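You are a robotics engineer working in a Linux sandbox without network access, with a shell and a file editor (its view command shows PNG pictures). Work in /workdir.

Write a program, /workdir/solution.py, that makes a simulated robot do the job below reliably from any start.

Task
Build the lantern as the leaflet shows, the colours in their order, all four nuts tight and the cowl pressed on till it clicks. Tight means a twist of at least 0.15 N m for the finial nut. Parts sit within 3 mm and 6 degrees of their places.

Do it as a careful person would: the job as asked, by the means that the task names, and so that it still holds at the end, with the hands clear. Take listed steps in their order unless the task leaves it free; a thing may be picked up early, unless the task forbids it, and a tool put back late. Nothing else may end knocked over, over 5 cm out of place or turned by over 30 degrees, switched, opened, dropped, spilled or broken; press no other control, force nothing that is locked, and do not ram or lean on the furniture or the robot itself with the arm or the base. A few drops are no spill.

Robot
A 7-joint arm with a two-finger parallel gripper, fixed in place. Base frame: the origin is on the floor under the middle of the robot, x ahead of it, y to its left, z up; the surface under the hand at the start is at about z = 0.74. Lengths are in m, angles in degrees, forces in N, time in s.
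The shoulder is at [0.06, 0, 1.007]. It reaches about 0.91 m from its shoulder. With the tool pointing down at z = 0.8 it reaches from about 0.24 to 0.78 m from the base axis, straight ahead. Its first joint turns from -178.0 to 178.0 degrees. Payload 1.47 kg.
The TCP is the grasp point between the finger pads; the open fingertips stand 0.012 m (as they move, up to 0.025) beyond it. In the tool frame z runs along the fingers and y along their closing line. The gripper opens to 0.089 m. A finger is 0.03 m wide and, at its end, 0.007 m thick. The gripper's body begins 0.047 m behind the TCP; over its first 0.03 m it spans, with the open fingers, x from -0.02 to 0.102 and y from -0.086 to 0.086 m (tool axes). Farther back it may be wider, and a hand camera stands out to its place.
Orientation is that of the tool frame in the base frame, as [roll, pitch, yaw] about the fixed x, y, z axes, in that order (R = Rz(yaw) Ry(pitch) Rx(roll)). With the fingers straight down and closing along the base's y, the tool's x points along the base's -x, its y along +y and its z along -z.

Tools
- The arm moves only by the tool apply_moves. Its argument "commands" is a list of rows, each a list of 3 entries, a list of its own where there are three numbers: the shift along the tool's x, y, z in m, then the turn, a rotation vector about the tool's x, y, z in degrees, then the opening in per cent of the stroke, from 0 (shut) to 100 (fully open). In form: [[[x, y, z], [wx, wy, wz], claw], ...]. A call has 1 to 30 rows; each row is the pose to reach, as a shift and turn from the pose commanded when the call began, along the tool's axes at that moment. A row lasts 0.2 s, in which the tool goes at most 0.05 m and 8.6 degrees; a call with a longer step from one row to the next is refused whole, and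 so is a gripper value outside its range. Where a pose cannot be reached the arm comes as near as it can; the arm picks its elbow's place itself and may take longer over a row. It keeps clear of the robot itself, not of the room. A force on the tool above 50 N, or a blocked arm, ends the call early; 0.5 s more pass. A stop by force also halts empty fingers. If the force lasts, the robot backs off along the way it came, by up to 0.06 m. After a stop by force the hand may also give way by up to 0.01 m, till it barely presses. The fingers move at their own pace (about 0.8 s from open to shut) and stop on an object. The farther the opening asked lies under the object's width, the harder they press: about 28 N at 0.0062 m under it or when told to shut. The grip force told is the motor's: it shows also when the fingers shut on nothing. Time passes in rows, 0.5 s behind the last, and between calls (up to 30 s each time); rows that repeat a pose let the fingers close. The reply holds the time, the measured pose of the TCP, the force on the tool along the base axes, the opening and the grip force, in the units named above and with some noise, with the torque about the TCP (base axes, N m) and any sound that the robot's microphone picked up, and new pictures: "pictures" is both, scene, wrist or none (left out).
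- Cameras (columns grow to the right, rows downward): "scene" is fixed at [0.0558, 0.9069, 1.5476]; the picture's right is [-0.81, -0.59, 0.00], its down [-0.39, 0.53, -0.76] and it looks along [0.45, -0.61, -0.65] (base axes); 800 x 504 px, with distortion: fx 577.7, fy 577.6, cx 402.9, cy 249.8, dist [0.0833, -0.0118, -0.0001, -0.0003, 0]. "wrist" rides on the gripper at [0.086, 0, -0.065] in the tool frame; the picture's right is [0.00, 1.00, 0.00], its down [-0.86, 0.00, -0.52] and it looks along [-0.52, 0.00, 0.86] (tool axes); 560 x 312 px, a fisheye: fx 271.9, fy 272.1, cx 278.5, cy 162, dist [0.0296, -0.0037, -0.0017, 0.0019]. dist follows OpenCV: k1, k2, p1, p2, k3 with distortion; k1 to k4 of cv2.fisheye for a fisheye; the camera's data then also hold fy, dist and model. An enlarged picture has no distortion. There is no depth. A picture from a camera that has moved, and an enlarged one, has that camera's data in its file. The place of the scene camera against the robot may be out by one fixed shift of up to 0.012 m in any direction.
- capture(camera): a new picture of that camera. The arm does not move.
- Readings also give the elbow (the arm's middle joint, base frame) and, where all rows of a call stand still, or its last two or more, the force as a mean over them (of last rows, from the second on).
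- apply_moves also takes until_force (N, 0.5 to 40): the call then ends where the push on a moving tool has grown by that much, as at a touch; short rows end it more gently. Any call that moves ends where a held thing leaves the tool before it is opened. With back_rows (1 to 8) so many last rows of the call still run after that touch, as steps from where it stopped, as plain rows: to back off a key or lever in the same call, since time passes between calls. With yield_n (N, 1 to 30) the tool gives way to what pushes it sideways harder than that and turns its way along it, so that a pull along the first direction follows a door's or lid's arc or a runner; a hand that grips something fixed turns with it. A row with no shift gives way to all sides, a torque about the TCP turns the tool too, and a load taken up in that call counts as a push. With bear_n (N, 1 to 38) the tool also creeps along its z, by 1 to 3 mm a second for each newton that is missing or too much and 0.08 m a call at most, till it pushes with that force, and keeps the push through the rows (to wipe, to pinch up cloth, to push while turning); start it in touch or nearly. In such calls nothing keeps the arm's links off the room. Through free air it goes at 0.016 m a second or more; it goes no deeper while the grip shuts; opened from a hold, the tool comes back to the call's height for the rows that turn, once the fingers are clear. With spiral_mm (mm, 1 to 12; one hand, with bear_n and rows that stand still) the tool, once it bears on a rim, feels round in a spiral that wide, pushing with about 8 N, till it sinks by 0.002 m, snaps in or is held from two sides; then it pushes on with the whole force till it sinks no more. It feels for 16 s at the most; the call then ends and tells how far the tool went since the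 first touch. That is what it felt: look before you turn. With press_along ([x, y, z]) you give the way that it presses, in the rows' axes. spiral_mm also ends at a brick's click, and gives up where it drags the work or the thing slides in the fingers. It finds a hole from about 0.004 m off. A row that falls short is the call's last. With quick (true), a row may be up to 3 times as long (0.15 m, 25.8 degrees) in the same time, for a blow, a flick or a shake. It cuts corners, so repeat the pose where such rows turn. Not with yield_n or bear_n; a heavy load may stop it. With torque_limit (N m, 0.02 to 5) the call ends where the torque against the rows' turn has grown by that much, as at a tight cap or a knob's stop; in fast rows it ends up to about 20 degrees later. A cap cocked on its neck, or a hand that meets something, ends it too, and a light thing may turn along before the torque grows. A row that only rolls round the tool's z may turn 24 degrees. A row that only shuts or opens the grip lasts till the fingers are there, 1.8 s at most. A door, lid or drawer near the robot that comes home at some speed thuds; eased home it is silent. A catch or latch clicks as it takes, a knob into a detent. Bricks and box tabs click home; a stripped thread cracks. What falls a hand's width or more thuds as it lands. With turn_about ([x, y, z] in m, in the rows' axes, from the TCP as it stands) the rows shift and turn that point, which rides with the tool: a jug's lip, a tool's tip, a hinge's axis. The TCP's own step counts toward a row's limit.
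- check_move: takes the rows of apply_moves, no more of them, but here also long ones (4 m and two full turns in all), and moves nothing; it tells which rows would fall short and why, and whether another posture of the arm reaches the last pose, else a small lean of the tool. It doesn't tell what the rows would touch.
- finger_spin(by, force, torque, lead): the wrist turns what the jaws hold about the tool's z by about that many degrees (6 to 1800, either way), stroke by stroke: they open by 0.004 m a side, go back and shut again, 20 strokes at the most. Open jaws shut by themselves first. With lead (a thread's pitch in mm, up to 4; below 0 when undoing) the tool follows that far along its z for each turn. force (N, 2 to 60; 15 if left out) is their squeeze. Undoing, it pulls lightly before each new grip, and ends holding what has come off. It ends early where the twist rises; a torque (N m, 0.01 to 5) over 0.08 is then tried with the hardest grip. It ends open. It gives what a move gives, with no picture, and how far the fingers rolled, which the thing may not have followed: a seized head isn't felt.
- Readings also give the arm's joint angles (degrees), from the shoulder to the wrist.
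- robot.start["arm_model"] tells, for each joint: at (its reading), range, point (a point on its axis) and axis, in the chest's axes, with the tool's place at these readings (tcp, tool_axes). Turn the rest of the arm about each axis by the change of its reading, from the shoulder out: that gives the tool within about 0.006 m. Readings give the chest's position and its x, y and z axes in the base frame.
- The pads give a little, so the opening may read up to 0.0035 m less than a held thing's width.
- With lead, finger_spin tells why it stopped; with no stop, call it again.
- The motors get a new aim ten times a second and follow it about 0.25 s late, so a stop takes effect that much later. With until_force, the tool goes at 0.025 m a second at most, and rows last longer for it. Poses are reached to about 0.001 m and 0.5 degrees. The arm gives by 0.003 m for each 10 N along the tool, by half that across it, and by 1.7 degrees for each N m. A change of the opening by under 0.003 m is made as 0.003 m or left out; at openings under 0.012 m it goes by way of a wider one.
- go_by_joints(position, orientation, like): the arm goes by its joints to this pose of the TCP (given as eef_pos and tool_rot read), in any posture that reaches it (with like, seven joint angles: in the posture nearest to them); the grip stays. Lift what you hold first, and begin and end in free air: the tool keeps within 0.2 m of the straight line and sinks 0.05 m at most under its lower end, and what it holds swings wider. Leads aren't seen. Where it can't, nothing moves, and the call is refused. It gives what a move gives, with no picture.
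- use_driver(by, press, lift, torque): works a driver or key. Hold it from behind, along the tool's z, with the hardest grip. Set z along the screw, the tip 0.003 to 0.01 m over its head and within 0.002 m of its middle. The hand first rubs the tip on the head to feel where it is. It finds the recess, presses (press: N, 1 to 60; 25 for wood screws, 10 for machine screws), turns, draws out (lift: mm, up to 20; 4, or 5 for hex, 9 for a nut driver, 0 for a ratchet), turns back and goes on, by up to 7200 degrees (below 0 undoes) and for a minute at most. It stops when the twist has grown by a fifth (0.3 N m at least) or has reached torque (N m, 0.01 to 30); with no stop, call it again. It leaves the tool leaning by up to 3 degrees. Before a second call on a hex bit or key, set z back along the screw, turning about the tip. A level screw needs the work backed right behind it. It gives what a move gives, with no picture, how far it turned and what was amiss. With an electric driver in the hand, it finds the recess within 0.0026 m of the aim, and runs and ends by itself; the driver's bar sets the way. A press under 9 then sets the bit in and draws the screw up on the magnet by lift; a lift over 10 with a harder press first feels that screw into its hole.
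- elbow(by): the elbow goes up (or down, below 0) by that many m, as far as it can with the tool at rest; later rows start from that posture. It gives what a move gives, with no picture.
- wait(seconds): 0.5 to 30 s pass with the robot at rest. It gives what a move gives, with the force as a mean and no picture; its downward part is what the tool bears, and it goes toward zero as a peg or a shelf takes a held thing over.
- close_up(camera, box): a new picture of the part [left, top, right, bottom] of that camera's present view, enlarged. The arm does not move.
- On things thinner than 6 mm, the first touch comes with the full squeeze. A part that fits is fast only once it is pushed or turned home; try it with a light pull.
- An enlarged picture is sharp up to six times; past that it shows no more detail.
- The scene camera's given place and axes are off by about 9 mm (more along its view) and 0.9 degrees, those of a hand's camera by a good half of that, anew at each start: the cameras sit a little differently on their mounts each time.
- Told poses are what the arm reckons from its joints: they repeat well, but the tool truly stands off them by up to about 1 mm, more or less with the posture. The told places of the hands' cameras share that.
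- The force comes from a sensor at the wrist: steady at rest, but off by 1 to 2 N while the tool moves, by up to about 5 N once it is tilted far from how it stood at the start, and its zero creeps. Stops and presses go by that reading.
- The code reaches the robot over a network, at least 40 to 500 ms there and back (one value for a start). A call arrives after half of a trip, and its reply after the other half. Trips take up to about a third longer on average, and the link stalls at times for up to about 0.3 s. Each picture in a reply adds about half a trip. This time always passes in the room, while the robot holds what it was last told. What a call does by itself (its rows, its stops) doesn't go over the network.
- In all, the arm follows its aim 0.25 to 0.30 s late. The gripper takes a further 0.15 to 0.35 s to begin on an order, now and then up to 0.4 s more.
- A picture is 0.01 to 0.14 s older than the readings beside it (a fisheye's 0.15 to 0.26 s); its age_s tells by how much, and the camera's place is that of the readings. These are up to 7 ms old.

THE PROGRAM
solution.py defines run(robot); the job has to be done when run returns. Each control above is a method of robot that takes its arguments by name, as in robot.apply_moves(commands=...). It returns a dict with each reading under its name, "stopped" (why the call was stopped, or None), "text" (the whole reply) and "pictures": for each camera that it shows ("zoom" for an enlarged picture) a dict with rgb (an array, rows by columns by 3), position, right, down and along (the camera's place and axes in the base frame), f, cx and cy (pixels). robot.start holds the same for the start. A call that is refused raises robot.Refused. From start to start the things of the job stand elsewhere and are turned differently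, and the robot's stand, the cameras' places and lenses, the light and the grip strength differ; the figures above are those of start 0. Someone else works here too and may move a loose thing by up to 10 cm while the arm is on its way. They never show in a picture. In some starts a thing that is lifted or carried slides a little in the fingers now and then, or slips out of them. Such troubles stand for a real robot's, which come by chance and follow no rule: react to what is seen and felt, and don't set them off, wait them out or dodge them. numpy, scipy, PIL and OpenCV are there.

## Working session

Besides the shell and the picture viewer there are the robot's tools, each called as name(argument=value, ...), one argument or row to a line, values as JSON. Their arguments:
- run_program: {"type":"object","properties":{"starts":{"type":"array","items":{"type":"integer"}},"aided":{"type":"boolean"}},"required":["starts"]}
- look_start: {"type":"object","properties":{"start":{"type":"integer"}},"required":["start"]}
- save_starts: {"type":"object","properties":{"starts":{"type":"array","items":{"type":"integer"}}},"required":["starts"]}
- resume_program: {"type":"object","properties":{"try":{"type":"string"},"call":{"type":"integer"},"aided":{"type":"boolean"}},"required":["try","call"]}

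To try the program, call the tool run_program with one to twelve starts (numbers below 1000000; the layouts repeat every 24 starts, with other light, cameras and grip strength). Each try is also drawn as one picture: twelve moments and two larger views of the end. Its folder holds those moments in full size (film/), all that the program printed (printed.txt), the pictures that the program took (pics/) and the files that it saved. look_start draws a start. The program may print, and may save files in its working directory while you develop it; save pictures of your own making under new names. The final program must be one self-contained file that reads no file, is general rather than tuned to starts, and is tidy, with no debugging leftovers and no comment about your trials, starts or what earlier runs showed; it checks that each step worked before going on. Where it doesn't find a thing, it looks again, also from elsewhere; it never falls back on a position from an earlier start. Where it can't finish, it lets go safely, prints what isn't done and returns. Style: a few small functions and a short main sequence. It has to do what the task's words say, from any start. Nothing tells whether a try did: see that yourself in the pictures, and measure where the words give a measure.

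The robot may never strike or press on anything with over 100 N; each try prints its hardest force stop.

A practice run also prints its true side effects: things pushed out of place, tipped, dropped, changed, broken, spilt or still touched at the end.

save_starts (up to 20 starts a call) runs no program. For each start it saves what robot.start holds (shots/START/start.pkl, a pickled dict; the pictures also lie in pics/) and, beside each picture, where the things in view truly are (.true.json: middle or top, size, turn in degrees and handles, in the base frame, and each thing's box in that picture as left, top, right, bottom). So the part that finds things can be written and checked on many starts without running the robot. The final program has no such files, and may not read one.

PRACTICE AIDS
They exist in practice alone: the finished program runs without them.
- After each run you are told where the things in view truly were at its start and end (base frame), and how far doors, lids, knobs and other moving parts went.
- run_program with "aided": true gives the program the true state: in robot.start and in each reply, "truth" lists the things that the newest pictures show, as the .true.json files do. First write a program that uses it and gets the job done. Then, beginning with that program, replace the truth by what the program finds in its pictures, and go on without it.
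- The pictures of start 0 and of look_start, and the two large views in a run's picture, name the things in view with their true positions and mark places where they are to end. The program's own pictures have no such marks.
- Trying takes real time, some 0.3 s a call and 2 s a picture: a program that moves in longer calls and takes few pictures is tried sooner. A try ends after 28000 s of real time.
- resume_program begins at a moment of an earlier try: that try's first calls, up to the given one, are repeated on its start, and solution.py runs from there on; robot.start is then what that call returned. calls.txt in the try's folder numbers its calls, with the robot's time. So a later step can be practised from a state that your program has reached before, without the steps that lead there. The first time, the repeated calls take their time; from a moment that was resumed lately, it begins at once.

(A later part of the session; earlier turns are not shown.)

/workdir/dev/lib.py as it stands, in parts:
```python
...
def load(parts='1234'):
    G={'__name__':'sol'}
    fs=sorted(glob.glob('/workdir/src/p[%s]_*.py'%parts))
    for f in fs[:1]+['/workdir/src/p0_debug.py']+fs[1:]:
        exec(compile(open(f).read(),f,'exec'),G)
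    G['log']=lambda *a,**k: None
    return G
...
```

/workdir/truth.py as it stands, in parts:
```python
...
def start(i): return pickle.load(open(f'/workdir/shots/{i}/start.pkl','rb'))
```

```bash
cd /workdir && cat src/p9_main.py src/p4_parts.py; cat mk.sh final.sh dev/ed.py
```

```text
# ---------------------------------------------------------------- the job

def fetch(hand, bench, kind, seat):
    """Take a loose part in a grip that can seat it; on the way it may be righted and taken anew."""
    frame = bench.pop(kind)
    for _ in range(5):
        take(hand, bench, kind, frame, seat)
        load, obstacles = hand.load, bench.obstacles()
        askew = lean(load.origin) > 20 or kind is NUT and abs(to_polar(hand.pose)[4]) > 2
        if kind in PANES or not askew and best_seating(kind, seat, load.held, obstacles)[0] < 60:
            return
        price, frame = best_parking(load, bench.free_spots(), obstacles)
        log("  park %.1f lean %.0f" % (price, lean(frame)), to_polar(frame @ inv(load.held)).round(2))  #dbg
        frame = frame if price < HOPELESS else load.origin
        set_down(hand, bench, frame)
    raise Setback(f"the {kind.name} could not be taken in a fitting grip")


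def press_home(hand, kind, seat):
    """Press on a part that was let go, and make sure that it is home; the cowl has to click."""
    for force in (32, 38) if kind is COWL else (10, 20):
        above = press(hand, kind, seat, force)
        if above < -0.004:
            raise Setback(f"the {kind.name} is not at its seat")
        if above < 0.0025 and (kind is not COWL or "snap" in hand.heard):
            return
    raise DeadEnd(f"the {kind.name} did not go home")


def fit(hand, bench, kind, seat):
    """Take a loose part and put it home."""
    fetch(hand, bench, kind, seat)
    hand.heard = ""
    seat = insert(hand, bench, seat)
    doubtful = abs(load_above(hand, seat)) > 0.002
    if kind is NUT:
        screw_down(hand, seat)
    let_go(hand, kind)
    if doubtful or kind.proud:
        press_home(hand, kind, seat)
    bench.fitted.append((kind, seat))


def free_hand(hand, bench):
    """Put back what is held, and open the fingers."""
    load = hand.load
    if load and hand.width > load.kind.width * MM / 2:
        hand.head_for(*climb(hand.aim, TABLE + 0.25))
        hand.straighten()
        set_down(hand, bench, load.origin)
    hand.load = None
    hand.set_opening(max(hand.opening, hand.width + 0.012))


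def do_step(hand, bench, kind, seat):
    """Fit one part; after a setback, look over the table anew and try again."""
    log(kind.name.upper())  #dbg
    for attempt in range(6):
        try:
            if attempt or bench.base is None:
                free_hand(hand, bench)
                bench.survey()
                if attempt: log_truth(hand, kind)  #dbg
            return fit(hand, bench, kind, bench.base @ seat)
        except (Setback, hand.robot.Refused) as trouble:
            print(f"Setback with the {kind.name}: {trouble}")
            bench.upset.add(kind)
            log("SETBACK", trouble, hand.width, hand.reply.get("heard"), "t %.0f" % hand.reply["t"], (hand.pose[:3, 3] * 1000).round(), hand.load and ((hand.pose @ hand.load.held - hand.load.origin)[:3, 3] * 1000).round())  #dbg
    raise DeadEnd(f"the {kind.name} could not be fitted")


def run(robot):
    robot = Spy(robot)  #dbg
    hand = Hand(robot)
    bench = Bench(hand)
    try:
        for kind, seat in STEPS:
            do_step(hand, bench, kind, seat)
        print("The lantern is built.")
    except Exception as trouble:
        log("GAVE UP"); log(traceback.format_exc())  #dbg
        print(f"Stopped: {trouble}. Not fitted:", ", ".join(kind.name for kind, _ in STEPS[len(bench.fitted):]))
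        with suppress(Setback, robot.Refused):
            free_hand(hand, bench)
    with suppress(Setback, robot.Refused):
        hand.head_for(*climb(hand.aim, HIGH))
    dump()  #dbg
# ---------------------------------------------------------------- the parts

@dataclass(eq=False)
class Kind:
    """What is known of a sort of part, in mm. Its frame stands at the middle of its foot, z up."""
    name: str
    looks: list                 # (material, points): what a survey sees at these points
    bulk: np.ndarray            # points that the hand has to keep clear of
    shape: list = None          # its edges, for edge_points
    period: float = 0           # it looks alike after this turn; 0 for a round part
    width: float = 0            # what it measures between the fingers
    band: tuple = None          # the heights between which the fingers touch it
    rest: float = 0             # how high its foot stands above the table where it is laid out
    stand: np.ndarray = None    # its share of the rack that it stands in
    lift: float = 10            # how far it has to go straight up to come free
    travel: float = 0           # how far above its seat it first meets the lantern
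    proud: float = 0            # how far above its seat it stays till it is screwed or pressed home
    guises: tuple = ()          # (pose over the table, period, looks) for other ways in which it may be found
    leans: tuple = (0,)         # the angles from upright at which it can come to rest

    @property
    def slack(self):
        """How far it can slide in the fingers, in m."""
        return (self.band[1] - self.band[0]) * MM

    @property
    def height(self):
        return self.bulk[:, 2].max()

    @property
    def outline(self):
        return np.vstack([corners for _, _, corners in self.shape])

    def spot(self, frame, height):
        """The level pose under the middle of the part, at this height."""
        x, y, _ = apply(frame, np.array([[0, 0, self.height / 2]]))[0]
        return pose((x, y, height), (0, 0, heading(frame)))

    def resting(self, angle):
        """Its pose on a table at the origin, with its top leaning toward x by the angle."""
        frame = pose(turn=(0, angle, 0)) @ pose((0, 0, -self.height / 2))
        return raised(frame, -apply(frame, self.outline)[:, 2].min())


@dataclass
class Load:
    """A part in the fingers."""
    kind: Kind
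    held: np.ndarray            # its pose in the tool's frame
    origin: np.ndarray          # where it was taken from


def disc(radius, z):
    return np.vstack([ring(radius, z, count=12), ring(radius / 2, z, count=6)])


def border(half_x, half_y, z, step=20):
    points = lattice((-half_x, half_x), (-half_y, half_y), (z, z), step)
    return points[(np.abs(points[:, :2]) / MM > (half_x - 0.1, half_y - 0.1)).any(axis=1)]


def lathe(*profile, centre=(0, 0), count=32):
    """Points on a round body, from (radius, height) pairs."""
    return np.vstack([ring(radius, z, centre, count) for radius, z in profile])


def block(half_x, half_y, *heights):
    return np.vstack([oblong(half_x, half_y, z) for z in heights])


def pane(colour, tint):
    return Kind(colour + " pane", period=180, width=4, band=(70, 100), rest=12, lift=45, travel=100,
                looks=[(colour, lattice((-36, 36), (0, 0), (44, 92), 24)),
                       ("not " + colour, np.vstack([lattice((-48, 48), (0, 0), (68, 92), 96),
                                                    lattice((-36, 36), (0, 0), (108, 108), 24)])),
                       ("wood", lattice((-44, 44), (-16, 16), (12, 12), 88))],
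                bulk=lattice((-41, 41), (-2, 2), (10, 100), 8), stand=lattice((-50, 50), (-25, 25), (13, 13), 8),
                shape=[("stump", np.array(tint), np.vstack([block(41.3, 1.8, 20, 98), oblong(39.7, 1.7, 99.5)])),
                       ("top", ANY, oblong(39.7, 1.7, 99.5))])


# Changes of colour across an edge, from outside to inside.
ANY, DARKER = np.zeros(3), np.full(3, -0.58)
WARMER, CREAMIER = np.array([0.6, 0.2, -0.8]), np.array([0.75, 0.3, -0.55])

CORNERS = [(48, 48), (48, -48), (-48, 48), (-48, -48)]
RECESSES = [("top", DARKER, ring(23.14, 18))] + [("top", DARKER, oblong(10.38, 10.38, 18, at)) for at in CORNERS]
ROD_TIPS = [("stump", WARMER, lathe((3, 120), (3, 132), (2, 134), centre=at, count=16)) for at in CORNERS]
LEANING = pose(turn=(0, 30, 0))

LEAFLET = Kind("leaflet", period=360, bulk=apply(LEANING, lattice((0, 0), (-210, 210), (0, 297), 10)),
               looks=[("paper", apply(LEANING, lattice((0, 0), (-200, 200), (8, 8), 20))),
                      ("table", lattice((-15, -15), (-200, 200), (0, 0), 40)),
                      ("table", lattice((20, 40), (-235, 235), (0, 0), 470))])
BASE = Kind("base", period=90, shape=[("solid", DARKER, block(74.8, 74.8, 0, 10))],
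            looks=[("black", border(66, 66, 16)), ("black", disc(40, 16)), ("not black", border(85, 85, 16))],
            bulk=np.vstack([lattice((-75, 75), (-75, 75), (18, 18), 8)]
                           + [ring(3, z, at, 6) for at in CORNERS for z in range(22, 135, 8)]))
SOCKET = Kind("socket", leans=(0, 90, 180), width=44.5, band=(6.5, 20), travel=4, bulk=lathe((22.3, 0), (22.3, 10), (22.3, 20)),
              looks=[("brass", ring(17, 16, count=12)), ("table", ring(33, 4, count=12))],
              shape=[("solid", WARMER, lathe((21.3, 0), (22.3, 1), (22.3, 19.2))), ("top", ANY, ring(21.9, 19.7)),
                     ("top", DARKER, ring(19.3, 19.7)), ("under", ANY, ring(21.5, 0.2))])
CANDLE = Kind("candle", leans=(0, 90), width=37, band=(21, 43), travel=17,
              looks=[("wax", disc(12, 40)), ("table", ring(36, 24, count=12))],
              bulk=lathe((18.5, 0), (18.5, 15), (18.5, 30), (18.5, 45), (1, 54)),
              shape=[("solid", CREAMIER, lathe((17.1, 0), (18.5, 1.4), (18.5, 42.3), (16, 45)))])
POST_LOOKS = [("black", lattice((0, 0), (0, 0), (10, 100), 30)), ("not black", ring(24, 100, count=12))]
POST = Kind("post", leans=(0, 90), period=90, width=20, band=(72, 105), rest=25, lift=45, travel=120,
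            looks=POST_LOOKS + [("wood", ring(22, 0, count=12))],
            guises=[(pose(), 0, POST_LOOKS + [("table", ring(30, 0, count=12))]),
                    (pose((-0.0525, 0, 0.01), (0, 90, 0)), 180,
                     [("black", lattice((-4, -4), (0, 0), (6, 99), 16)), ("not black", lattice((-4, -4), (-24, 24), (5, 100), 48)),
                      ("not black", lattice((-4, -4), (0, 0), (-18, 123), 141))])],
            bulk=lattice((-10, 10), (-10, 10), (0, 105), 10), stand=lattice((-30, 30), (-30, 30), (0, 0), 8),
            shape=[("solid", DARKER, np.vstack([oblong(9, 9, 0), block(10, 10, 1, 105)])),
                   ("top", DARKER, oblong(3.4, 3.4, 105))])
GREEN, RED = pane("green", (-0.8, 0.3, -0.5)), pane("red", (0.3, -0.75, -0.55))
YELLOW, BLUE = pane("yellow", (0.35, 0.25, -0.9)), pane("blue", (-0.7, -0.6, 0.35))
PANES = (GREEN, RED, YELLOW, BLUE)
ROOF = Kind("roof", period=90, width=32, band=(31, 52), travel=16,
            looks=[("copper", border(62, 62, 4)), ("table", border(80, 80, 4))],
            bulk=np.vstack([lattice((-70, 70), (-70, 70), (6, 6), 8), lathe((28, 16), (16, 28), (16, 40), (16, 52))]
                           + [border(70, 70, z, 10) for z in range(-100, 0, 10)]),
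            shape=[("solid", WARMER, block(70, 70, 0, 5)), ("top", DARKER, ring(12.85, 52))]
            + [("top", DARKER, ring(3.8, 5, at, 16)) for at in CORNERS])
NUT = Kind("nut", leans=(0, 90, 180), width=24.6, band=(1.5, 11), travel=10, proud=6.2, bulk=lathe((12.3, 0), (12.3, 11), (3, 19)),
           looks=[("brass", disc(6, 12)), ("table", ring(20, 4, count=12))],
           shape=[("solid", WARMER, lathe((12.3, 0), (12.3, 10.9), (9.7, 14.9), (7.9, 16.6), (5.6, 17.8), (2.9, 18.6))),
                  ("under", DARKER, ring(3.2, 0))])
COWL = Kind("cowl", leans=(0, 90, 144, 180), width=41.6, band=(2, 15), travel=10, proud=1.5, bulk=lathe((21, 0), (21, 14), (4, 27)),
            looks=[("copper", ring(14, 16, count=12)), ("table", ring(31, 4, count=12))],
            shape=[("solid", WARMER, lathe((20.4, 0), (20.8, 14.1))), ("top", ANY, ring(20.8, 14.1)),
                   ("top", ANY, ring(3.2, 26.9, count=16)), ("under", ANY, ring(16.2, 0))])

# The leaflet's steps: each part with its seat on the base; x points toward the leaflet, y to the left.
STEPS = [(kind, pose(np.multiply(seat, MM), (0, 0, turn))) for kind, seat, turn in (
    [(SOCKET, (0, 0, 14), 0), (CANDLE, (0, 0, 17.5), 0)]
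    + [(POST, (*at, 14), 0) for at in CORNERS]
    + [(GREEN, (0, 48, 18), 0), (RED, (48, 0, 18), 90), (YELLOW, (0, -48, 18), 0), (BLUE, (-48, 0, 18), 90)]
    + [(ROOF, (0, 0, 119), 0)]
    + [(NUT, (*at, 125), 0) for at in CORNERS]
    + [(COWL, (0, 0, 161), 0)])]


#!/bin/sh
cd /workdir; cat src/p1_* src/p0_* $(ls src/p[2-9]_*) $1 > solution.py; python -m py_compile solution.py
#!/bin/sh
cd /workdir; cat $(ls src/p[1-9]_*) | grep -v '#dbg$' > solution.py; python -m py_compile solution.py
def sub(f,a,b):
    f='/workdir/src/'+[x for x in __import__('os').listdir('/workdir/src') if x.startswith(f)][0]
    s=open(f).read(); assert s.count(a)==1,(f,s.count(a),a); open(f,'w').write(s.replace(a,b))
def between(f,a,b,new):
    f='/workdir/src/'+[x for x in __import__('os').listdir('/workdir/src') if x.startswith(f)][0]
    s=open(f).read(); i=s.index(a); j=s.index(b,i) if b else len(s); open(f,'w').write(s[:i]+new+s[j:])
```

```bash
cd /workdir && cat src/p1_geometry.py src/p7_bench.py src/p6_plan.py src/p0_debug.py
```

```text
"""Build the lantern of the leaflet: socket, candle, posts, panes, roof, nuts and cowl."""
from contextlib import suppress
from dataclasses import dataclass
from itertools import product

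import cv2
import numpy as np
from numpy.linalg import inv, norm
from scipy.spatial.transform import Rotation

MM = 0.001
TABLE = 0.74
HIGH = TABLE + 0.36
SHOULDER = np.array([0.06, 0.0, 1.007])
STROKE = 0.0888


class Setback(Exception):
    """A step did not work out; it may be tried again."""


class OutOfReach(Setback):
    """The arm did not get to a pose."""


class DeadEnd(Exception):
    """The job cannot go on."""


# ---------------------------------------------------------------- geometry

def pose(shift=(0, 0, 0), turn=(0, 0, 0)):
    """4 x 4 pose (or a stack of them) from a shift and a rotation vector in degrees."""
    shift = np.asarray(shift, float)
    result = np.zeros(shift.shape[:-1] + (4, 4))
    result[..., :3, :3] = Rotation.from_rotvec(np.array(turn, float), degrees=True).as_matrix()
    result[..., :3, 3] = shift
    result[..., 3, 3] = 1
    return result


def six(frame):
    """The shift and the rotation vector of a pose."""
    return np.r_[frame[:3, 3], Rotation.from_matrix(frame[:3, :3]).as_rotvec(degrees=True)]


def nudge(change):
    return pose(change[..., :3], change[..., 3:])


def apply(frame, points):
    return points @ np.swapaxes(frame[..., :3, :3], -1, -2) + frame[..., None, :3, 3]


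def raised(frame, height):
    return pose((0, 0, height)) @ frame


def at_height(frame, height):
    return raised(frame, height - frame[2, 3])


def wrap(angle, period=360):
    return (angle + period / 2) % period - period / 2


def heading(frame):
    """The turn about the vertical, read from the frame's y axis."""
    return np.degrees(np.arctan2(-frame[0, 1], frame[1, 1]))


def lean(frame):
    """How far the frame's z axis leans from the vertical."""
    return np.degrees(np.arccos(np.clip(frame[2, 2], -1, 1)))


def tool_pose(point, yaw, tilt=0.0):
    """Fingers down and camera toward yaw; a tilt swings the fingers toward the camera's side."""
    return pose(point, (0, 0, yaw)) @ pose(turn=(180, 0, 0)) @ pose(turn=(0, tilt, 0))


def to_polar(tool):
    """A tool pose as bearing and distance from the shoulder, height, roll and tilt."""
    x, y, _ = tool[:3, 3] - SHOULDER
    bearing, yaw = np.degrees(np.arctan2(y, x)), heading(tool) + 180
    tilt = np.degrees(np.arctan2(tool[2, 0], -tool[2, 2]))
    return np.array([bearing, np.hypot(x, y), tool[2, 3], wrap(yaw - bearing), tilt])


def from_polar(bearing, distance, height, roll, tilt):
    angle = np.radians(bearing)
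    point = (SHOULDER[0] + distance * np.cos(angle), distance * np.sin(angle), height)
    return tool_pose(point, bearing + roll, tilt)


def ring(radius, z, centre=(0, 0), count=32):
    """A level circle of points; lengths in mm, the result in m."""
    angle = np.arange(count) * 2 * np.pi / count
    return MM * np.c_[centre[0] + radius * np.cos(angle), centre[1] + radius * np.sin(angle),
                      np.full(count, z)]


def oblong(half_x, half_y, z, centre=(0, 0)):
    """The corners of a level rectangle; lengths in mm, the result in m."""
    return MM * np.array([(centre[0] + a * half_x, centre[1] + b * half_y, z)
                          for a, b in ((1, 1), (-1, 1), (-1, -1), (1, -1))])


def lattice(xs, ys, zs, step=5):
    """Points that fill a box; lengths in mm, the result in m."""
    axes = [np.linspace(low, high, int((high - low) / step + 0.99) + 1) for low, high in (xs, ys, zs)]
    return MM * np.stack(np.meshgrid(*axes), -1).reshape(-1, 3)


# ---------------------------------------------------------------- the workbench

class Bench:
    """What stands where: the base, the parts that are fitted, the loose ones, the leaflet and the racks."""

    def __init__(self, hand):
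        self.hand = hand
        camera = camera_pose(hand.robot.start["pictures"]["scene"])
        self.centre = camera[:3, 3] + camera[:3, 2] * (TABLE - camera[2, 3]) / camera[2, 2]
        self.base, self.surveys = None, 0
        self.loose, self.fitted = [], []
        self.leaflets, self.racks = [], []
        self.doubts = []            # places where a part seemed to be, but was not
        self.upset = set()          # the kinds of part that may have fallen over

    def survey(self):
        """Look over the table for all that is still to be fitted."""
        hand = self.hand
        hand.head_for(*climb(hand.aim, HIGH))
        hand.straighten()
        views = look_round(hand, self.centre, (0, 1, -1)[self.surveys % 3])
        self.surveys += 1
        if self.base is None:
            self.set_out(views)
        survey = Survey(views, self.centre)
        survey.occupy(np.vstack([apply(self.base, BASE.bulk)] + self.leaflets))
        self.bare = survey.grid[::9, ::9][cv2.erode(survey.room, np.ones((31, 31)))[::9, ::9] > 0]
        wanted = [kind for kind, _ in STEPS[len(self.fitted):]]
        self.loose = []
        for kind in sorted(set(wanted), key=lambda kind: (not kind.rest, -kind.width, kind.name)):
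            if not kind.rest and self.racks:
                survey.occupy(np.vstack(self.racks))
            self.loose += [(kind, raised(frame, self.top - TABLE))
                           for frame in survey.find(kind, wanted.count(kind), self.doubts)]
        self.racks = self.racks or [apply(frame, kind.stand) for kind, frame in self.loose if kind.rest]

    def set_out(self, views):
        """Find the base and the leaflet, and turn the base's frame toward the leaflet."""
        survey = Survey(views, self.centre)
        bases, leaflets = survey.find(BASE, 1), survey.find(LEAFLET, 1)
        if not bases:
            raise Setback("the base was not found")
        base = calibrate(self.hand, bases[0], views)
        ahead = to_polar(base)[0]
        if leaflets and abs(wrap(heading(leaflets[0]) - ahead)) < 70:
            ahead = heading(leaflets[0])
        self.base = min(likenesses(base, 90), key=lambda frame: abs(wrap(heading(frame) - ahead)))
        self.top = self.base[2, 3]
        self.leaflets = [apply(frame, LEAFLET.bulk) for frame in leaflets]
        for view in views:
            view.frame = camera_pose(view.picture) @ self.hand.camera_fix

    def obstacles(self):
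        things = [(BASE, self.base)] + self.fitted + self.loose
        return np.vstack([apply(frame, kind.bulk) for kind, frame in things] + self.leaflets + self.racks)

    def free_spots(self):
        """Bare places in easy reach, the best first."""
        obstacles = self.obstacles()[::3, :2]

        def price(spot):
            room = norm(obstacles - spot[:2], axis=1).min()
            return abs(norm((spot - SHOULDER)[:2]) - 0.52) + 0.3 * norm((spot - self.centre)[:2]) - 5 * min(room, 0.11)

        return [pose(spot + (0, 0, self.top)) for spot in sorted(self.bare, key=price)[:10]]

    def pop(self, kind):
        """Take the nearest loose part of a kind off the list."""
        choices = [k for k, (other, _) in enumerate(self.loose) if other is kind]
        if not choices:
            raise Setback(f"no {kind.name} was found")
        return self.loose.pop(min(choices, key=lambda k: to_polar(self.loose[k][1])[1]))[1]


# ---------------------------------------------------------------- choosing how to hold things

TILTS = (-31, 66)           # how far the tool may tilt near the table
HOPELESS = 100              # the price of what cannot be done


def wrist(tool):
    """Where the arm's wrist joint stands for a pose of the tool."""
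    flange = tool[:3, 3] - 0.247 * tool[:3, 2]
    inward = SHOULDER - flange
    inward -= (inward @ tool[:3, 2]) * tool[:3, 2]
    return flange + 0.076 * inward / norm(inward)


def overreach(tool):
    """By how much the pose lies beyond the arm's comfortable reach; below zero within it."""
    return norm(wrist(tool) - SHOULDER) - 0.622


def strain(tool):
    """A price for stretching the arm beyond its comfortable reach."""
    return (max(overreach(tool), 0) / 0.004) ** 2 + HOPELESS * (overreach(tool) > 0.023)


def within_reach(tool):
    """The pose, drawn in toward the shoulder as far as need be."""
    place = to_polar(tool)
    while overreach(from_polar(*place)) > 0 and place[1] > 0.3:
        place[1] -= 2 * MM
    return from_polar(*place)


def climb(tool, height):
    """The way up from a pose to a height: straight, as long as the arm reaches."""
    levels = np.linspace(tool[2, 3], max(height, tool[2, 3]), 5)[1:]
    return [within_reach(at_height(tool, level)) for level in levels]


def above_table(tool, width, table):
    """The pose, raised as far as the hand needs to grip at this width without touching the table."""
    corners = np.vstack([lattice(*box, step=999) for box in finger_boxes(width) + BODY_BOXES])
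    return raised(tool, max(0, table + 1.5 * MM - apply(tool, corners)[:, 2].min()))


def clearance(tool, opening, obstacles):
    """The least distance from the hand and the wrist to the obstacles' points."""
    joint = wrist(tool)
    room = min(norm(obstacles - joint, axis=1).min() - 0.095, joint[2] - TABLE - 0.055)
    points = apply(inv(tool), obstacles[norm(obstacles - tool[:3, 3], axis=1) < 0.3])[:, None] / MM
    boxes = np.array(finger_boxes(opening) + BODY_BOXES)
    outside = np.maximum(boxes[..., 0] - points, points - boxes[..., 1])
    return (MM * (norm(np.maximum(outside, 0), axis=-1) + np.minimum(outside.max(axis=-1), 0))).min(initial=room)


def awkwardness(tool, rise, opening, obstacles):
    """A price for a pose from which the tool has to rise straight: high if it is out of reach or
    cramped, a little if it is rolled or tilted, and more if the tilt stretches the wrist out."""
    _, _, _, roll, tilt = to_polar(tool)
    backed_off = tool @ pose((0, 0, -0.05))
    price = (roll / 100) ** 2 + 10 * (abs(roll) > 150) + abs(tilt) / 10
    price += (max(0, tilt * np.cos(np.radians(roll)) - 25) / 10) ** 2
    price += max(strain(tool), strain(backed_off), strain(raised(tool, rise)))
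    price += HOPELESS * (abs(roll) > 168 or not TILTS[0] < tilt < TILTS[1])
    if price < HOPELESS:
        room = min(clearance(tool, opening, obstacles), clearance(backed_off, opening, obstacles))
        price += (max(0, 0.014 - room) / 0.003) ** 2 + HOPELESS * (room < 0)
    return price


def grasp(kind, frame, yaw, tilt):
    """The tool pose at which the pads lie on the part's band, or on its waist if it has fallen over."""
    low, high = np.multiply(kind.band, MM)
    tip = finger_reach(kind.width * MM)
    if lean(frame) > 20:
        tool = tool_pose(apply(frame, np.array([[0, 0, high / 2]]))[0], yaw, tilt) @ pose((0, 0, 0.009 - tip))
        return above_table(tool, kind.width * MM, apply(frame, kind.outline)[:, 2].min())
    tool = tool_pose(frame[:3, 3], yaw, tilt) @ pose((0.3 * tilt * MM, 0, (high - low) / 2 - tip))
    corners = apply(tool, np.array([[-0.015, 0, tip], [0.015, 0, tip]]))
    return raised(tool, frame[2, 3] + low - corners[:, 2].min())


def likenesses(frame, period):
    """The poses in which a part of this period looks the same as in the given one."""
    return [frame @ pose(turn=(0, 0, turn)) for turn in np.arange(0, 360, period or 15)]


def cheapest(options):
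    return min(options, key=lambda option: option[0])


def best_seating(kind, seat, held, obstacles):
    """The price and the pose of the seat's likeness that the hand can best put the held part in."""
    rise, opening = kind.travel * MM + kind.slack, (kind.width + 10) * MM
    return cheapest([(awkwardness(frame @ inv(held), rise, opening, obstacles), frame)
                     for frame in likenesses(seat, kind.period)])


def best_parking(load, spots, obstacles):
    """The price and the pose in which the load is best put on one of the spots: as upright as can be."""
    kind, options = load.kind, []
    for rank, spot in enumerate(spots):
        for angle, place in product(kind.leans, likenesses(spot, 0)):
            if angle < lean(load.origin) + 20:
                frame = place @ kind.resting(angle)
                tool = above_table(frame @ inv(load.held), kind.width * MM, spot[2, 3])
                price = rank / 3 + angle / 3 + awkwardness(tool, 0.05, (kind.width + 12) * MM, obstacles)
                options.append((price, frame))
    return cheapest(options)


def sequel(kind, frame, seat, tool, obstacles):
    """A price for what has to follow a grasp: righting the part, taking it anew, or seating it."""
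    tilt = to_polar(tool)[4]
    if lean(frame) > 20:
        righting = (lean(frame) if lean(frame) < 135 else 90) * np.sign(-tool[:3, 1] @ frame[:3, 1])
        return 30 * (not TILTS[0] < tilt + righting < TILTS[1])
    if kind.period:
        return best_seating(kind, seat, inv(tool) @ frame, obstacles)[0]
    return 8 * (abs(tilt) > 2)


def best_grasp(kind, frame, seat, obstacles):
    """The price, yaw and tilt of the best way to take a part, and its pose as that grasp sees it."""
    if abs(frame[2, 2]) > 0.9:
        ways = [(heading(like), frame if kind is ROOF else like)
                for like in likenesses(frame, 0 if kind is ROOF else kind.period)]
    else:
        ways = [(heading(frame), frame), (heading(frame) + 180, frame)]
    options = []
    for tilt in sorted(range(-30, 61, 5), key=abs):
        for yaw, like in ways:
            tool = grasp(kind, like, yaw, tilt)
            price = awkwardness(tool, kind.lift * MM, (kind.width + 14) * MM, obstacles)
            if price < HOPELESS:
                price += sequel(kind, like, seat, tool, obstacles)
            options.append((price, yaw, tilt, like))
        if cheapest(options)[0] < abs(tilt) / 10 + 0.5:
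            break
    return cheapest(options)


import pickle, time, traceback
KEPT = []
LEVEL = 1
def log(*a, level=1):
    with open("log%d.txt" % 2, "a") as f: print(*a, file=f)
    if level == 1:
        with open("log1.txt", "a") as f: print(*a, file=f)
def keep(view, hand):
    view.n = len(KEPT)
    KEPT.append(dict(picture=view.picture, frame=view.frame, tool=view.tool, pose=hand.pose, width=hand.width, fix=hand.camera_fix, t=hand.reply["t"], q=hand.reply["joint angles"], free=view.free > 0.5, fits=[]))
def dump():
    pickle.dump(KEPT, open("views.pkl", "wb"))
TN={'socket':'candle socket','candle':'votive candle','post':'corner post','roof':'lantern roof','nut':'finial nut','cowl':'chimney cowl'}
class Spy:
    def __init__(self, robot): self.r=robot; self.start=robot.start; self.Refused=robot.Refused; self.truth=None; self.n=0
    def __getattr__(self, name):
        def f(**k):
            self.n+=1
            r=getattr(self.r,name)(**k)
            if r.get("truth"): self.truth=r["truth"]
            if name not in ("apply_moves","capture","close_up") or "bear_n" in k or r.get("heard"): log("    [%d]"%self.n,name,{a:b for a,b in k.items() if a!="commands"},r["text"][:900].replace("\n"," | "),level=2)
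            return r
        return f
def note(hand, what, view, kind, frame, support):
    KEPT[view.n]["fits"].append((what, kind.name, frame, support))
    tr = getattr(hand.robot, "truth", None); e=""
    if isinstance(tr, dict): tr=tr.get("things")
    tr=[t for t in tr or [] if t["name"]==TN.get(kind.name,kind.name)]
    if tr:
        c=lambda t: apply(frame,np.array([[0,0,kind.height/2]]))[0]
        t=min(tr,key=lambda t:norm(t["centre"]-c(t)))
        KEPT[view.n]["truth"]=t
        e="err %s tilt %s/%.0f"%(((c(t)-t["centre"])*1000).round(1),t.get("tilt"),lean(frame))+(" dyaw %.1f"%wrap(heading(frame)-t["yaw"],kind.period) if kind.period else "")
    log("  %s #%d [%s]" % (what, view.n, getattr(hand.robot,"n","")), (frame[:3, 3] * 1000).round(1), "sup %.2f" % support, "t %.0f" % hand.reply["t"], e)
np.set_printoptions(suppress=True, linewidth=200)
def log_truth(hand, kind):
    tr = getattr(hand.robot, "truth", None) or []
    log("  TRUTH", [(t["name"], t["centre"], t.get("tilt")) for t in tr if kind and t["name"]==TN.get(kind.name,kind.name)])
```

```bash
cd /workdir && cat src/p2_camera.py src/p5_survey.py; cat dev/sum.py
```

```text
# ---------------------------------------------------------------- pictures

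def camera_pose(picture):
    frame = np.eye(4)
    frame[:3] = np.array([picture[key] for key in ("right", "down", "along", "position")]).T
    frame[:3, :3] = Rotation.from_matrix(frame[:3, :3]).as_matrix()
    return frame


def shrunk(picture, focal):
    """The picture at no more than this focal length."""
    size = len(picture["rgb"])
    scale = round(size * min(1, focal / picture["f"])) / size
    rgb = cv2.resize(picture["rgb"], None, fx=scale, fy=scale, interpolation=cv2.INTER_AREA)
    centre = {key: (picture[key] + 0.5) * scale - 0.5 for key in ("cx", "cy")}
    return {**picture, **centre, "rgb": rgb, "f": picture["f"] * scale}


class View:
    """A picture with the pose of its camera and the patches that the fingers cover."""

    def __init__(self, picture, frame):
        self.picture, self.frame = picture, frame
        self.rgb = picture["rgb"]
        self.free = np.ones(self.rgb.shape[:2], np.float32)
        self.smoothed = {}

    def pixels(self, points, frame=None):
        """Where points of the base frame show in the picture."""
        local = apply(inv(self.frame if frame is None else frame), points)
        lens, off_axis = self.picture, norm(local[..., :2], axis=-1, keepdims=True) + 1e-12
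        if lens.get("model") == "fisheye":
            angle = np.arctan2(off_axis, local[..., 2:])
            radius = angle * np.polyval([*lens["dist"][::-1], 1], np.minimum(angle, 1.4) ** 2)
        else:
            radius = off_axis / np.maximum(local[..., 2:], MM)
        focal = (lens["f"], lens.get("fy", lens["f"]))
        return local[..., :2] / off_axis * radius * focal + (lens["cx"], lens["cy"])

    def cover(self, corners):
        outline = cv2.convexHull(np.clip(self.pixels(corners), -9999, 9999).astype(np.int32))
        cv2.fillConvexPoly(self.free, outline, 0.0)

    def tones(self, blur):
        if blur not in self.smoothed:
            self.smoothed[blur] = cv2.GaussianBlur(np.sqrt(self.rgb / np.float32(255)), (0, 0), blur)
        return self.smoothed[blur]

    def sees(self, pixels):
        return sample(self.free, pixels) > 0.99


def sample(image, pixels):
    """The image's values at a table of pixel positions; zero outside it."""
    table = np.asarray(pixels, np.float32)
    values = cv2.remap(image, table.reshape(-1, table.shape[-2], 2), None, cv2.INTER_LINEAR)
    return values.reshape(table.shape[:-1] + image.shape[2:])


def edge_points(view, shape, frame, gap=6):
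    """Points on the edges that a shape shows, in its own frame, with the outward normals in the
    picture and the change of colour to expect from outside to inside.

    A shape is a list of (style, change, corners): a "solid" shows the outline of its corners,
    a "stump" that outline without its foot; "top" and "under" are loops on a face that looks that way.
    """
    found, camera = [], (inv(frame) @ view.frame)[:3, 3]
    for style, change, corners in shape:
        facing = {"top": 1, "under": -1}.get(style)
        if facing and facing * (camera[2] - corners[0, 2]) < 0.2 * norm(camera - corners[0]):
            continue
        spots = np.float32(view.pixels(apply(frame, corners)))
        order = np.arange(len(corners)) if facing else cv2.convexHull(spots, returnPoints=False)[:, 0]
        outward = np.sign(cv2.contourArea(spots[order], True)) * np.array([1, -1])
        for i, j in zip(order, np.roll(order, -1)):
            run = spots[j] - spots[i]
            at_foot = max(corners[i, 2], corners[j, 2]) == corners[:, 2].min()
            if norm(run) > 0.1 and not (style == "stump" and at_foot):
                count = int(np.clip(norm(run) / gap, 1, 100))
                found += [(corners[i] + (corners[j] - corners[i]) * (k + 0.5) / count,
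                           run[::-1] * outward / norm(run), change) for k in range(count)]
    return [np.array(column) for column in zip(*found)]


def contrast(step, changes):
    """How much of a step in colour goes the expected way; all of it where no way is expected."""
    return np.where(changes.any(axis=-1), np.maximum((step * changes).sum(axis=-1), 0), norm(step, axis=-1))


def nearest_edges(view, spots, normals, changes, reach):
    """How far along each normal the best edge lies, in pixels, and whether there is one."""
    offsets = np.arange(-reach - 1.5, reach + 1.6, 0.5)
    lines = spots[:, None] + normals[:, None] * offsets[:, None]
    tangents = (normals[:, ::-1] * (1, -1))[:, None]
    profile = sum(sample(view.tones(1.0), lines + tangents * side) for side in (-2, 0, 2)) / 3
    slope, offsets = contrast(profile[:, :-2] - profile[:, 2:], changes[:, None]), offsets[1:-1]
    best = np.argmax((slope * np.exp(-0.5 * (offsets / reach) ** 2))[:, 1:-1], axis=1) + 1
    before, peak, after = (slope[np.arange(len(best)), best + k] for k in (-1, 0, 1))
    fraction = 0.5 * (before - after) / np.minimum(before - 2 * peak + after, -1e-9)
    found = (peak >= np.maximum(before, after)) & (peak > 0.01) & view.sees(lines).all(axis=1)
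    return offsets[best] + 0.5 * np.clip(fraction, -1, 1), found


def solve(misses, values, spread, scale):
    """Robust Gauss-Newton steps on misses(values), with a pull of the values toward zero."""
    for _ in range(4):
        miss = misses(values)
        slopes = np.array([misses(values + step) - miss for step in np.diag(spread) * 0.001]).T / 0.001
        weighted = slopes.T * (0.25 / (1 + (miss / scale) ** 2))
        change = np.linalg.solve(weighted @ slopes + np.eye(len(values)), weighted @ miss + values / spread)
        values = values - change * spread
    return values


def fit_edges(views, shape, frames, values, spread, reaches):
    """Tune values till the shape lies on the pictures' edges; frames(values, view) gives the poses
    of the shape and of the camera. Returns the values and the share of the edges that were met."""
    for reach in reaches:
        matches, visible = [], 0
        for view in views:
            frame, camera = frames(values, view)
            points, normals, changes = edge_points(view, shape, view.frame @ inv(camera) @ frame)
            spots = view.pixels(apply(frame, points), camera)
            offsets, found = nearest_edges(view, spots, normals, changes, reach)
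            edges = spots + normals * offsets[:, None]
            matches.append((view, points[found], edges[found], normals[found]))
            visible += view.sees(spots).sum()

        def misses(trial):
            parts = []
            for view, points, edges, normals in matches:
                frame, camera = frames(trial, view)
                parts.append(((view.pixels(apply(frame, points), camera) - edges) * normals).sum(axis=1))
            return np.concatenate(parts)

        values = solve(misses, values, spread, max(0.7, reach / 4))
    return values, (np.abs(misses(values)) < 1.5).sum() / max(visible, 30)


def best_shift(view, shape, guess, pivot, spans):
    """The change of pose about the pivot, within the spans, that lays the shape on the most edges."""
    points, normals, changes = edge_points(view, shape, guess, gap=12)
    points = apply(inv(pivot) @ guess, points)
    step = np.clip(max(spans[:3]) / 10, 0.4 * MM, 1.5 * MM)
    steps = [step] * 3 + [np.degrees(step / norm(np.cross(axis, points), axis=1).max()) for axis in np.eye(3)]
    counts = [min(int(span / size), 20) for span, size in zip(spans, steps)]
    axes = [np.linspace(-span, span, 2 * count + 1) * (count > 0) for span, count in zip(spans, counts)]
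    shifts = np.stack(np.meshgrid(*axes), -1).reshape(-1, 6)
    width = max(1.5, 0.6 * step * view.picture["f"] / norm(guess[:3, 3] - view.frame[:3, 3]))
    tones, scores = view.tones(round(width * 0.6, 1)), []
    for batch in np.array_split(shifts, len(shifts) // 2000 + 1):
        spots = view.pixels(apply(pivot @ nudge(batch), points))
        outer, inner = spots + normals * width, spots - normals * width
        strength = contrast(sample(tones, inner) - sample(tones, outer), changes)
        scores.append((strength / (strength + 0.08) * view.sees(outer) * view.sees(inner)).mean(axis=1))
    return shifts[np.argmax(np.concatenate(scores))]


def locate(views, shape, guess, spans, spread, pivot=None):
    """The pose of a shape near a guess, and the share of its edges that the pictures bear out.

    spans and spread tell how far to search and how far the guess may be out, as shifts in mm and
    turns in degrees along the axes of the pivot.
    """
    pivot = guess if pivot is None else pivot
    units = np.array([MM] * 3 + [1] * 3)

    def frames(change, view):
        return pivot @ nudge(change) @ inv(pivot) @ guess, view.frame

    change = best_shift(views[-1], shape, guess, pivot, units * spans) if any(spans) else np.zeros(6)
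    change, support = fit_edges(views, shape, frames, change, units * spread + 1e-7, (9, 5, 3, 2))
    return frames(change, views[0])[0], support


# ---------------------------------------------------------------- finding things on the table

# Ranges of lightness, strength of colour and hue, all measured against the table's colour.
MATERIALS = {"table": ((-0.6, 0.5), (-1, 0.07), (-999, 999)), "black": ((-9, -0.8), (-1, 0.3), (-999, 999)),
             "paper": ((-0.3, 9), (0.07, 0.35), (10, 75)), "wax": ((0.15, 9), (0.1, 0.45), (40, 85)),
             "copper": ((-9, 9), (0.45, 9), (32, 54)), "brass": ((-9, 9), (0.3, 9), (60, 88)),
             "yellow": ((-9, 9), (0.4, 9), (60, 82)), "green": ((-9, 9), (0.2, 9), (84, 165)),
             "blue": ((-9, 9), (0.2, 9), (-130, -25)), "red": ((-9, 9), (0.4, 9), (-15, 33)),
             "wood": ((-0.7, 0.7), (0.35, 0.9), (44, 64))}


def log_colours(view):
    return np.log(cv2.GaussianBlur(view.rgb + np.float32(8), (0, 0), 0.7))


def table_colour(views, centre):
    """The commonest colour in the arm's working range toward the centre."""
    points = apply(pose((SHOULDER[0], 0, TABLE), (0, 0, to_polar(pose(centre))[0])), lattice((380, 700), (-300, 300), (0, 0), 25))
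    colours = np.vstack([sample(log_colours(view), view.pixels(points))[view.sees(view.pixels(points))]
                         for view in views])
    red, green, blue = colours.T
    traits = np.c_[red - green, blue - green, green / 8]
    alike = norm(traits[:, None] - traits, axis=2) < 0.05
    return np.median(colours[alike[np.argmax(alike.sum(axis=1))]], axis=0)


def materials(view, colour):
    """For each material, the pixels that show it."""
    red, green, blue = np.moveaxis(log_colours(view) - colour, -1, 0)
    traits = green, np.hypot(red - green, green - blue), np.degrees(np.arctan2(green - blue, red - green))
    masks = {name: np.all([(low < trait) & (trait < high) for trait, (low, high) in zip(traits, ranges)], axis=0)
             for name, ranges in MATERIALS.items()}
    masks.update({"not " + name: ~mask for name, mask in masks.items()})
    return {name: mask * view.free for name, mask in masks.items()}


class Survey:
    """Maps of what the table holds, made from several pictures."""
    CELL = 0.004

    def __init__(self, views, centre):
        self.views, self.spots, self.maps = views, {}, {}
        steps = np.arange(-0.7, 0.7, self.CELL)
        self.grid = np.dstack(np.meshgrid(centre[0] + steps, centre[1] + steps, 0.0))
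        self.colour = table_colour(views, centre)
        self.masks = [materials(view, self.colour) for view in views]
        top = cv2.morphologyEx(np.uint8(self.share("table", TABLE) > 0.5), cv2.MORPH_OPEN, np.ones((9, 9)))
        patches = cv2.findContours(top, cv2.RETR_EXTERNAL, cv2.CHAIN_APPROX_SIMPLE)[0]
        outline = cv2.convexHull(np.vstack([patch for patch in patches if cv2.contourArea(patch) > top.sum() / 20]))
        self.room = cv2.erode(cv2.fillConvexPoly(np.zeros_like(top), outline, 1), np.ones((7, 7)))

    def share(self, material, height):
        """For each cell, the share of the pictures that show this material at this height."""
        level = round(height / self.CELL)
        if level not in self.spots:
            self.spots[level] = [np.float32(view.pixels(self.grid + (0, 0, level * self.CELL))) for view in self.views]
        if (material, level) not in self.maps:
            shown = sum(sample(masks[material], spots) for masks, spots in zip(self.masks, self.spots[level]))
            seen = sum(sample(view.free, spots) for view, spots in zip(self.views, self.spots[level]))
            self.maps[material, level] = shown / np.maximum(seen, 1)
        return self.maps[material, level]

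    def fit(self, looks, stance):
        """For each cell, how well the pictures agree with a part that stands or lies there in this way."""
        score = np.float32(self.room | (looks is LEAFLET.looks))
        for material, points in looks:
            score *= sum(np.roll(self.share(material, z), (-round(y / self.CELL), -round(x / self.CELL)), (0, 1))
                         for x, y, z in apply(stance, points)) / len(points)
        return cv2.GaussianBlur(score, (0, 0), 0.6)

    def occupy(self, points):
        """Rule out the room that these points take up."""
        for column, row in np.rint((points[:, :2] - self.grid[0, 0, :2]) / self.CELL).astype(int):
            cv2.circle(self.room, (column, row), 3, 0, -1)

    def find(self, kind, count, doubts=()):
        """The likeliest poses of such parts; other guises and doubted places count for less."""
        guises = [(pose((0, 0, kind.rest * MM)), kind.period * (kind is not POST), kind.looks), *kind.guises]
        ways = [(looks, pose((0, 0, TABLE), (0, 0, yaw)) @ stance)
                for stance, period, looks in guises for yaw in range(0, max(period, 1), 4)]
        scores = np.array([self.fit(looks, stance) * (1 if looks is kind.looks else 0.5) for looks, stance in ways])
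        best, found = scores.max(axis=0), []
        if doubts:
            best[np.any([norm(self.grid[..., :2] - place[:2], axis=2) < 0.05 for place in doubts], axis=0)] *= 0.6
        while len(found) < count and best.max() > 0.12:
            cell = np.unravel_index(np.argmax(best), best.shape)
            log("  find", kind.name, "%.2f" % best[cell], self.grid[cell].round(3), "lean %.0f" % lean(ways[scores.argmax(axis=0)[cell]][1]), level=2)  #dbg
            found.append(pose(self.grid[cell]) @ ways[scores.argmax(axis=0)[cell]][1])
            self.occupy(apply(found[-1], kind.bulk))
            best *= self.room
        return found


def look_round(hand, centre, shift):
    """Pictures of the whole table, from far and near by turns; shift moves the viewpoints."""
    bearings = to_polar(tool_pose(centre, 0))[0] + np.arange(-60, 46, 15) + 5 * shift
    if to_polar(hand.aim)[0] > bearings.mean():
        bearings = bearings[::-1]
    views = []
    for k, bearing in enumerate(bearings):
        distance, tilt = (0.47, 38) if k % 2 else (0.39, 26)
        hand.head_for(from_polar(bearing, distance + 0.03 * shift, HIGH, 0, tilt))
        views.append(hand.look())
    return views


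def viewpoint(point, distance, yaw, tilt):
    """The tool pose from which the camera sees the point at this distance, clear of the fingers."""
    sight = np.array([0.086, 0, -0.065]) + distance * np.array([-0.4, 0, 0.917])
    return tool_pose(point, yaw, tilt) @ pose(-sight)


def calibrate(hand, base, far_views):
    """Find out how the camera truly sits on the hand, from views all round the base.
    Returns the base's pose."""
    centre, bearing, views = raised(base, 0.04)[:3, 3], to_polar(base)[0], []
    for distance, roll, tilt, aside in ((0.34, 0, 25, 0), (0.29, 0, 0, 0.12), (0.28, -45, 0, 0), (0.28, -135, 0, 0),
                                        (0.36, -90, 0, 0), (0.29, 0, 0, -0.12), (0.28, 45, 0, 0), (0.28, 135, 0, 0)):
        hand.head_for(viewpoint(centre, distance, bearing + roll, tilt) @ pose((0, aside, 0)))
        views.append(hand.look(apply(base, np.vstack([oblong(85, 85, 10), oblong(55, 55, 134)]))))

    def frames(values, view):
        return base @ nudge(values[:6]), view.frame @ nudge(values[6:])

    spread = np.array([0.02, 0.02, 0.0005, 0.1, 0.1, 5, 0.01, 0.01, 0.01, 0.6, 0.6, 0.6])
    values, _ = fit_edges(far_views, BASE.shape, frames, np.zeros(12), spread, (9, 5))
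    values, _ = fit_edges(views, BASE.shape, frames, values, spread, (30, 15, 8))
    values, support = fit_edges(views, RECESSES + ROD_TIPS, frames, values, spread, (14, 8, 5, 3, 3, 2))
    log("calibrated", (values * np.tile([1000] * 3 + [1] * 3, 2)).round(2), "%.2f" % support, six(base @ nudge(values[:6])).round(4))  #dbg
    if support < 0.4:
        raise Setback("the base did not show clearly")
    hand.camera_fix = hand.camera_fix @ nudge(values[6:])
    return base @ nudge(values[:6])


import sys,glob,re
for d in sorted(glob.glob('/workdir/runs/%s_*'%sys.argv[1]),key=lambda d:int(d.split('start')[1])):
    if len(sys.argv)>2 and d.split('start')[1] not in sys.argv[2].split(','): continue
    print('=====',d.split('/')[-1]); cur=''; out=[]; spins=[]; press=[]; tb=False
    for l in open(d+'/log1.txt').read().splitlines():
        if re.match(r'^[A-Z ]+$',l) and l!='GAVE UP': cur=l.lower(); continue
        if l.startswith('Traceback'): tb=True
        if tb: out.append(l[:160]); continue
        l=re.sub(r' +',' ',l).replace('; the commanded pose is now the measured one','')
        if l.startswith(' spin'): spins.append(l.split()[1].replace('.0','')+('!' if 'rose' in l else '' if 'None' in l else '?'+l))
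        elif l.startswith(' pressed'): press.append(cur[0]+l.split()[1]+('*' if 'snap' in l else ''))
        elif l.startswith(' down'):
            z=float(l.split('[')[1].split()[2]); 
            if z>{'nut':7.6,'cowl':3.2}.get(cur,2) : out.append(cur+':'+l.split('] [')[0][:40])
        elif l.startswith(' held change'):
            z=float(l.split('[')[1].split()[2])
            if abs(z)>1.5 and cur!='candle': out.append(cur+': held %.1f (%s)'%(z,sup))
        elif ' sup ' in l:
            sup=l.split(' sup ')[1].split()[0]
            if float(sup)<0.4 and not l.startswith(' hold'): out.append(cur+':'+l[:110])
        elif l.startswith(('SETBACK','GAVE',' TRUTH [(',' NOTE')): out.append(cur+': '+l[:260])
    print('\n'.join(out)); print('spins',' '.join(spins),'| press',' '.join(press))
```

```bash
cd /workdir && head -c 2500 dev/lay24.txt; ls shots | tr '\n' ' '; cat > /tmp/l.py <<'E'
import pickle,json,glob,numpy as np
for s in range(24):
    d=pickle.load(open(f'shots/{s}/start.pkl','rb'))
    p=d['pictures']['scene']; pos=np.array(p['position']); al=np.array(p['along'])
    c=pos+al*(0.74-pos[2])/al[2]
    T=[]
    for f in glob.glob(f'shots/{s}/**/*scene*.true.json',recursive=True):
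        t=json.load(open(f)); T=t['things'] if isinstance(t,dict) else t
    b=[t for t in T if 'base' in t['name']]; l=[t for t in T if 'leaf' in t['name']]
    br=lambda v:round(np.degrees(np.arctan2(v[1],v[0]-0.06)))
    print(s,'centre',c[:2].round(2),br(c),'tcp',np.round(d['eef_pos'][:2],2),round(d['tool_rot'][2]),'base',b and (np.round(b[0]['centre'][:2],2).tolist(),br(b[0]['centre']),b[0].get('yaw')),'leaf',l and (np.round(l[0]['centre'][:2],2).tolist(),l[0].get('yaw')))
E
python /tmp/l.py
```

```text
0.55 0.15 0.76 0.5 -12
0.5 0.3 0.72 0.45 4
0.55 0.2 0.81 0.46 4
0.5 0.15 0.73 0.31 4
0.6 0.1 0.83 0.26 8
0.55 0.3 0.75 0.51 -19
0.5 0.1 0.69 0.46 8
0.55 0.2 0.76 0.59 -4
0.55 0.25 0.7 0.6 -15
0.55 0.15 0.75 0.34 8
0.55 0.25 0.77 0.56 -4
0.55 0.25 0.75 0.42 8
0.64 0.2 0.84 0.55 15
0.5 0.2 0.75 0.47 0
0.5 0.25 0.67 0.63 -4
0.55 0.2 0.77 0.49 8
0.55 0.1 0.78 0.35 4
0.55 0.25 0.69 0.57 12
0.55 0.2 0.8 0.41 0
0.51 0.25 0.73 0.53 8
0.6 0.1 0.84 0.43 -4
0.2 0.5 -0.09 0.74 92
0.6 0.15 0.82 0.32 0
0.55 0.15 0.77 0.35 -4
0 1 10 11 12 13 14 15 16 17 18 19 2 20 21 22 23 24 25 26 27 28 29 3 30 31 32 33 34 35 36 37 38 39 4 5 6 7 8 9 0 centre [0.61 0.15] 15 tcp [0.4  0.18] 180 base [] leaf []
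1 centre [0.52 0.27] 31 tcp [0.19 0.3 ] -180 base [] leaf []
2 centre [0.63 0.24] 23 tcp [0.29 0.43] 180 base [] leaf []
3 centre [0.46 0.18] 25 tcp [0.3 0.3] -180 base [] leaf []
4 centre [0.58 0.09] 9 tcp [0.42 0.32] 180 base [] leaf []
5 centre [0.5  0.36] 40 tcp [0.28 0.25] -180 base [] leaf []
6 centre [0.68 0.15] 14 tcp [ 0.43 -0.18] 180 base [] leaf []
7 centre [0.6  0.19] 19 tcp [0.38 0.15] -180 base [] leaf []
8 centre [0.6  0.25] 24 tcp [0.41 0.21] -180 base [] leaf []
9 centre [0.54 0.02] 2 tcp [0.47 0.1 ] -180 base [] leaf []
10 centre [0.6  0.27] 26 tcp [0.46 0.04] 180 base [] leaf []
11 centre [0.56 0.13] 15 tcp [0.29 0.33] 180 base [] leaf []
12 centre [0.71 0.24] 20 tcp [0.34 0.28] 180 base [] leaf []
13 centre [0.49 0.25] 30 tcp [0.3  0.39] -180 base [] leaf []
14 centre [0.52 0.27] 30 tcp [ 0.47 -0.03] -180 base [] leaf []
15 centre [0.59 0.2 ] 21 tcp [0.44 0.11] 180 base [] leaf []
16 centre [0.59 0.15] 16 tcp [ 0.41 -0.03] 180 base [] leaf []
17 centre [0.5  0.28] 32 tcp [0.36 0.12] -180 base [] leaf []
18 centre [0.61 0.26] 25 tcp [ 0.46 -0.02] -180 base [] leaf []
19 centre [0.54 0.22] 25 tcp [ 0.5  -0.18] 180 base [] leaf []
20 centre [0.64 0.07] 7 tcp [0.47 0.07] -180 base [] leaf []
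21 centre [0.18 0.56] 78 tcp [-0.13  0.35] 180 base [] leaf []
22 centre [0.57 0.17] 19 tcp [0.36 0.15] -180 base [] leaf []
23 centre [0.64 0.22] 21 tcp [0.44 0.3 ] -180 base [] leaf []
```

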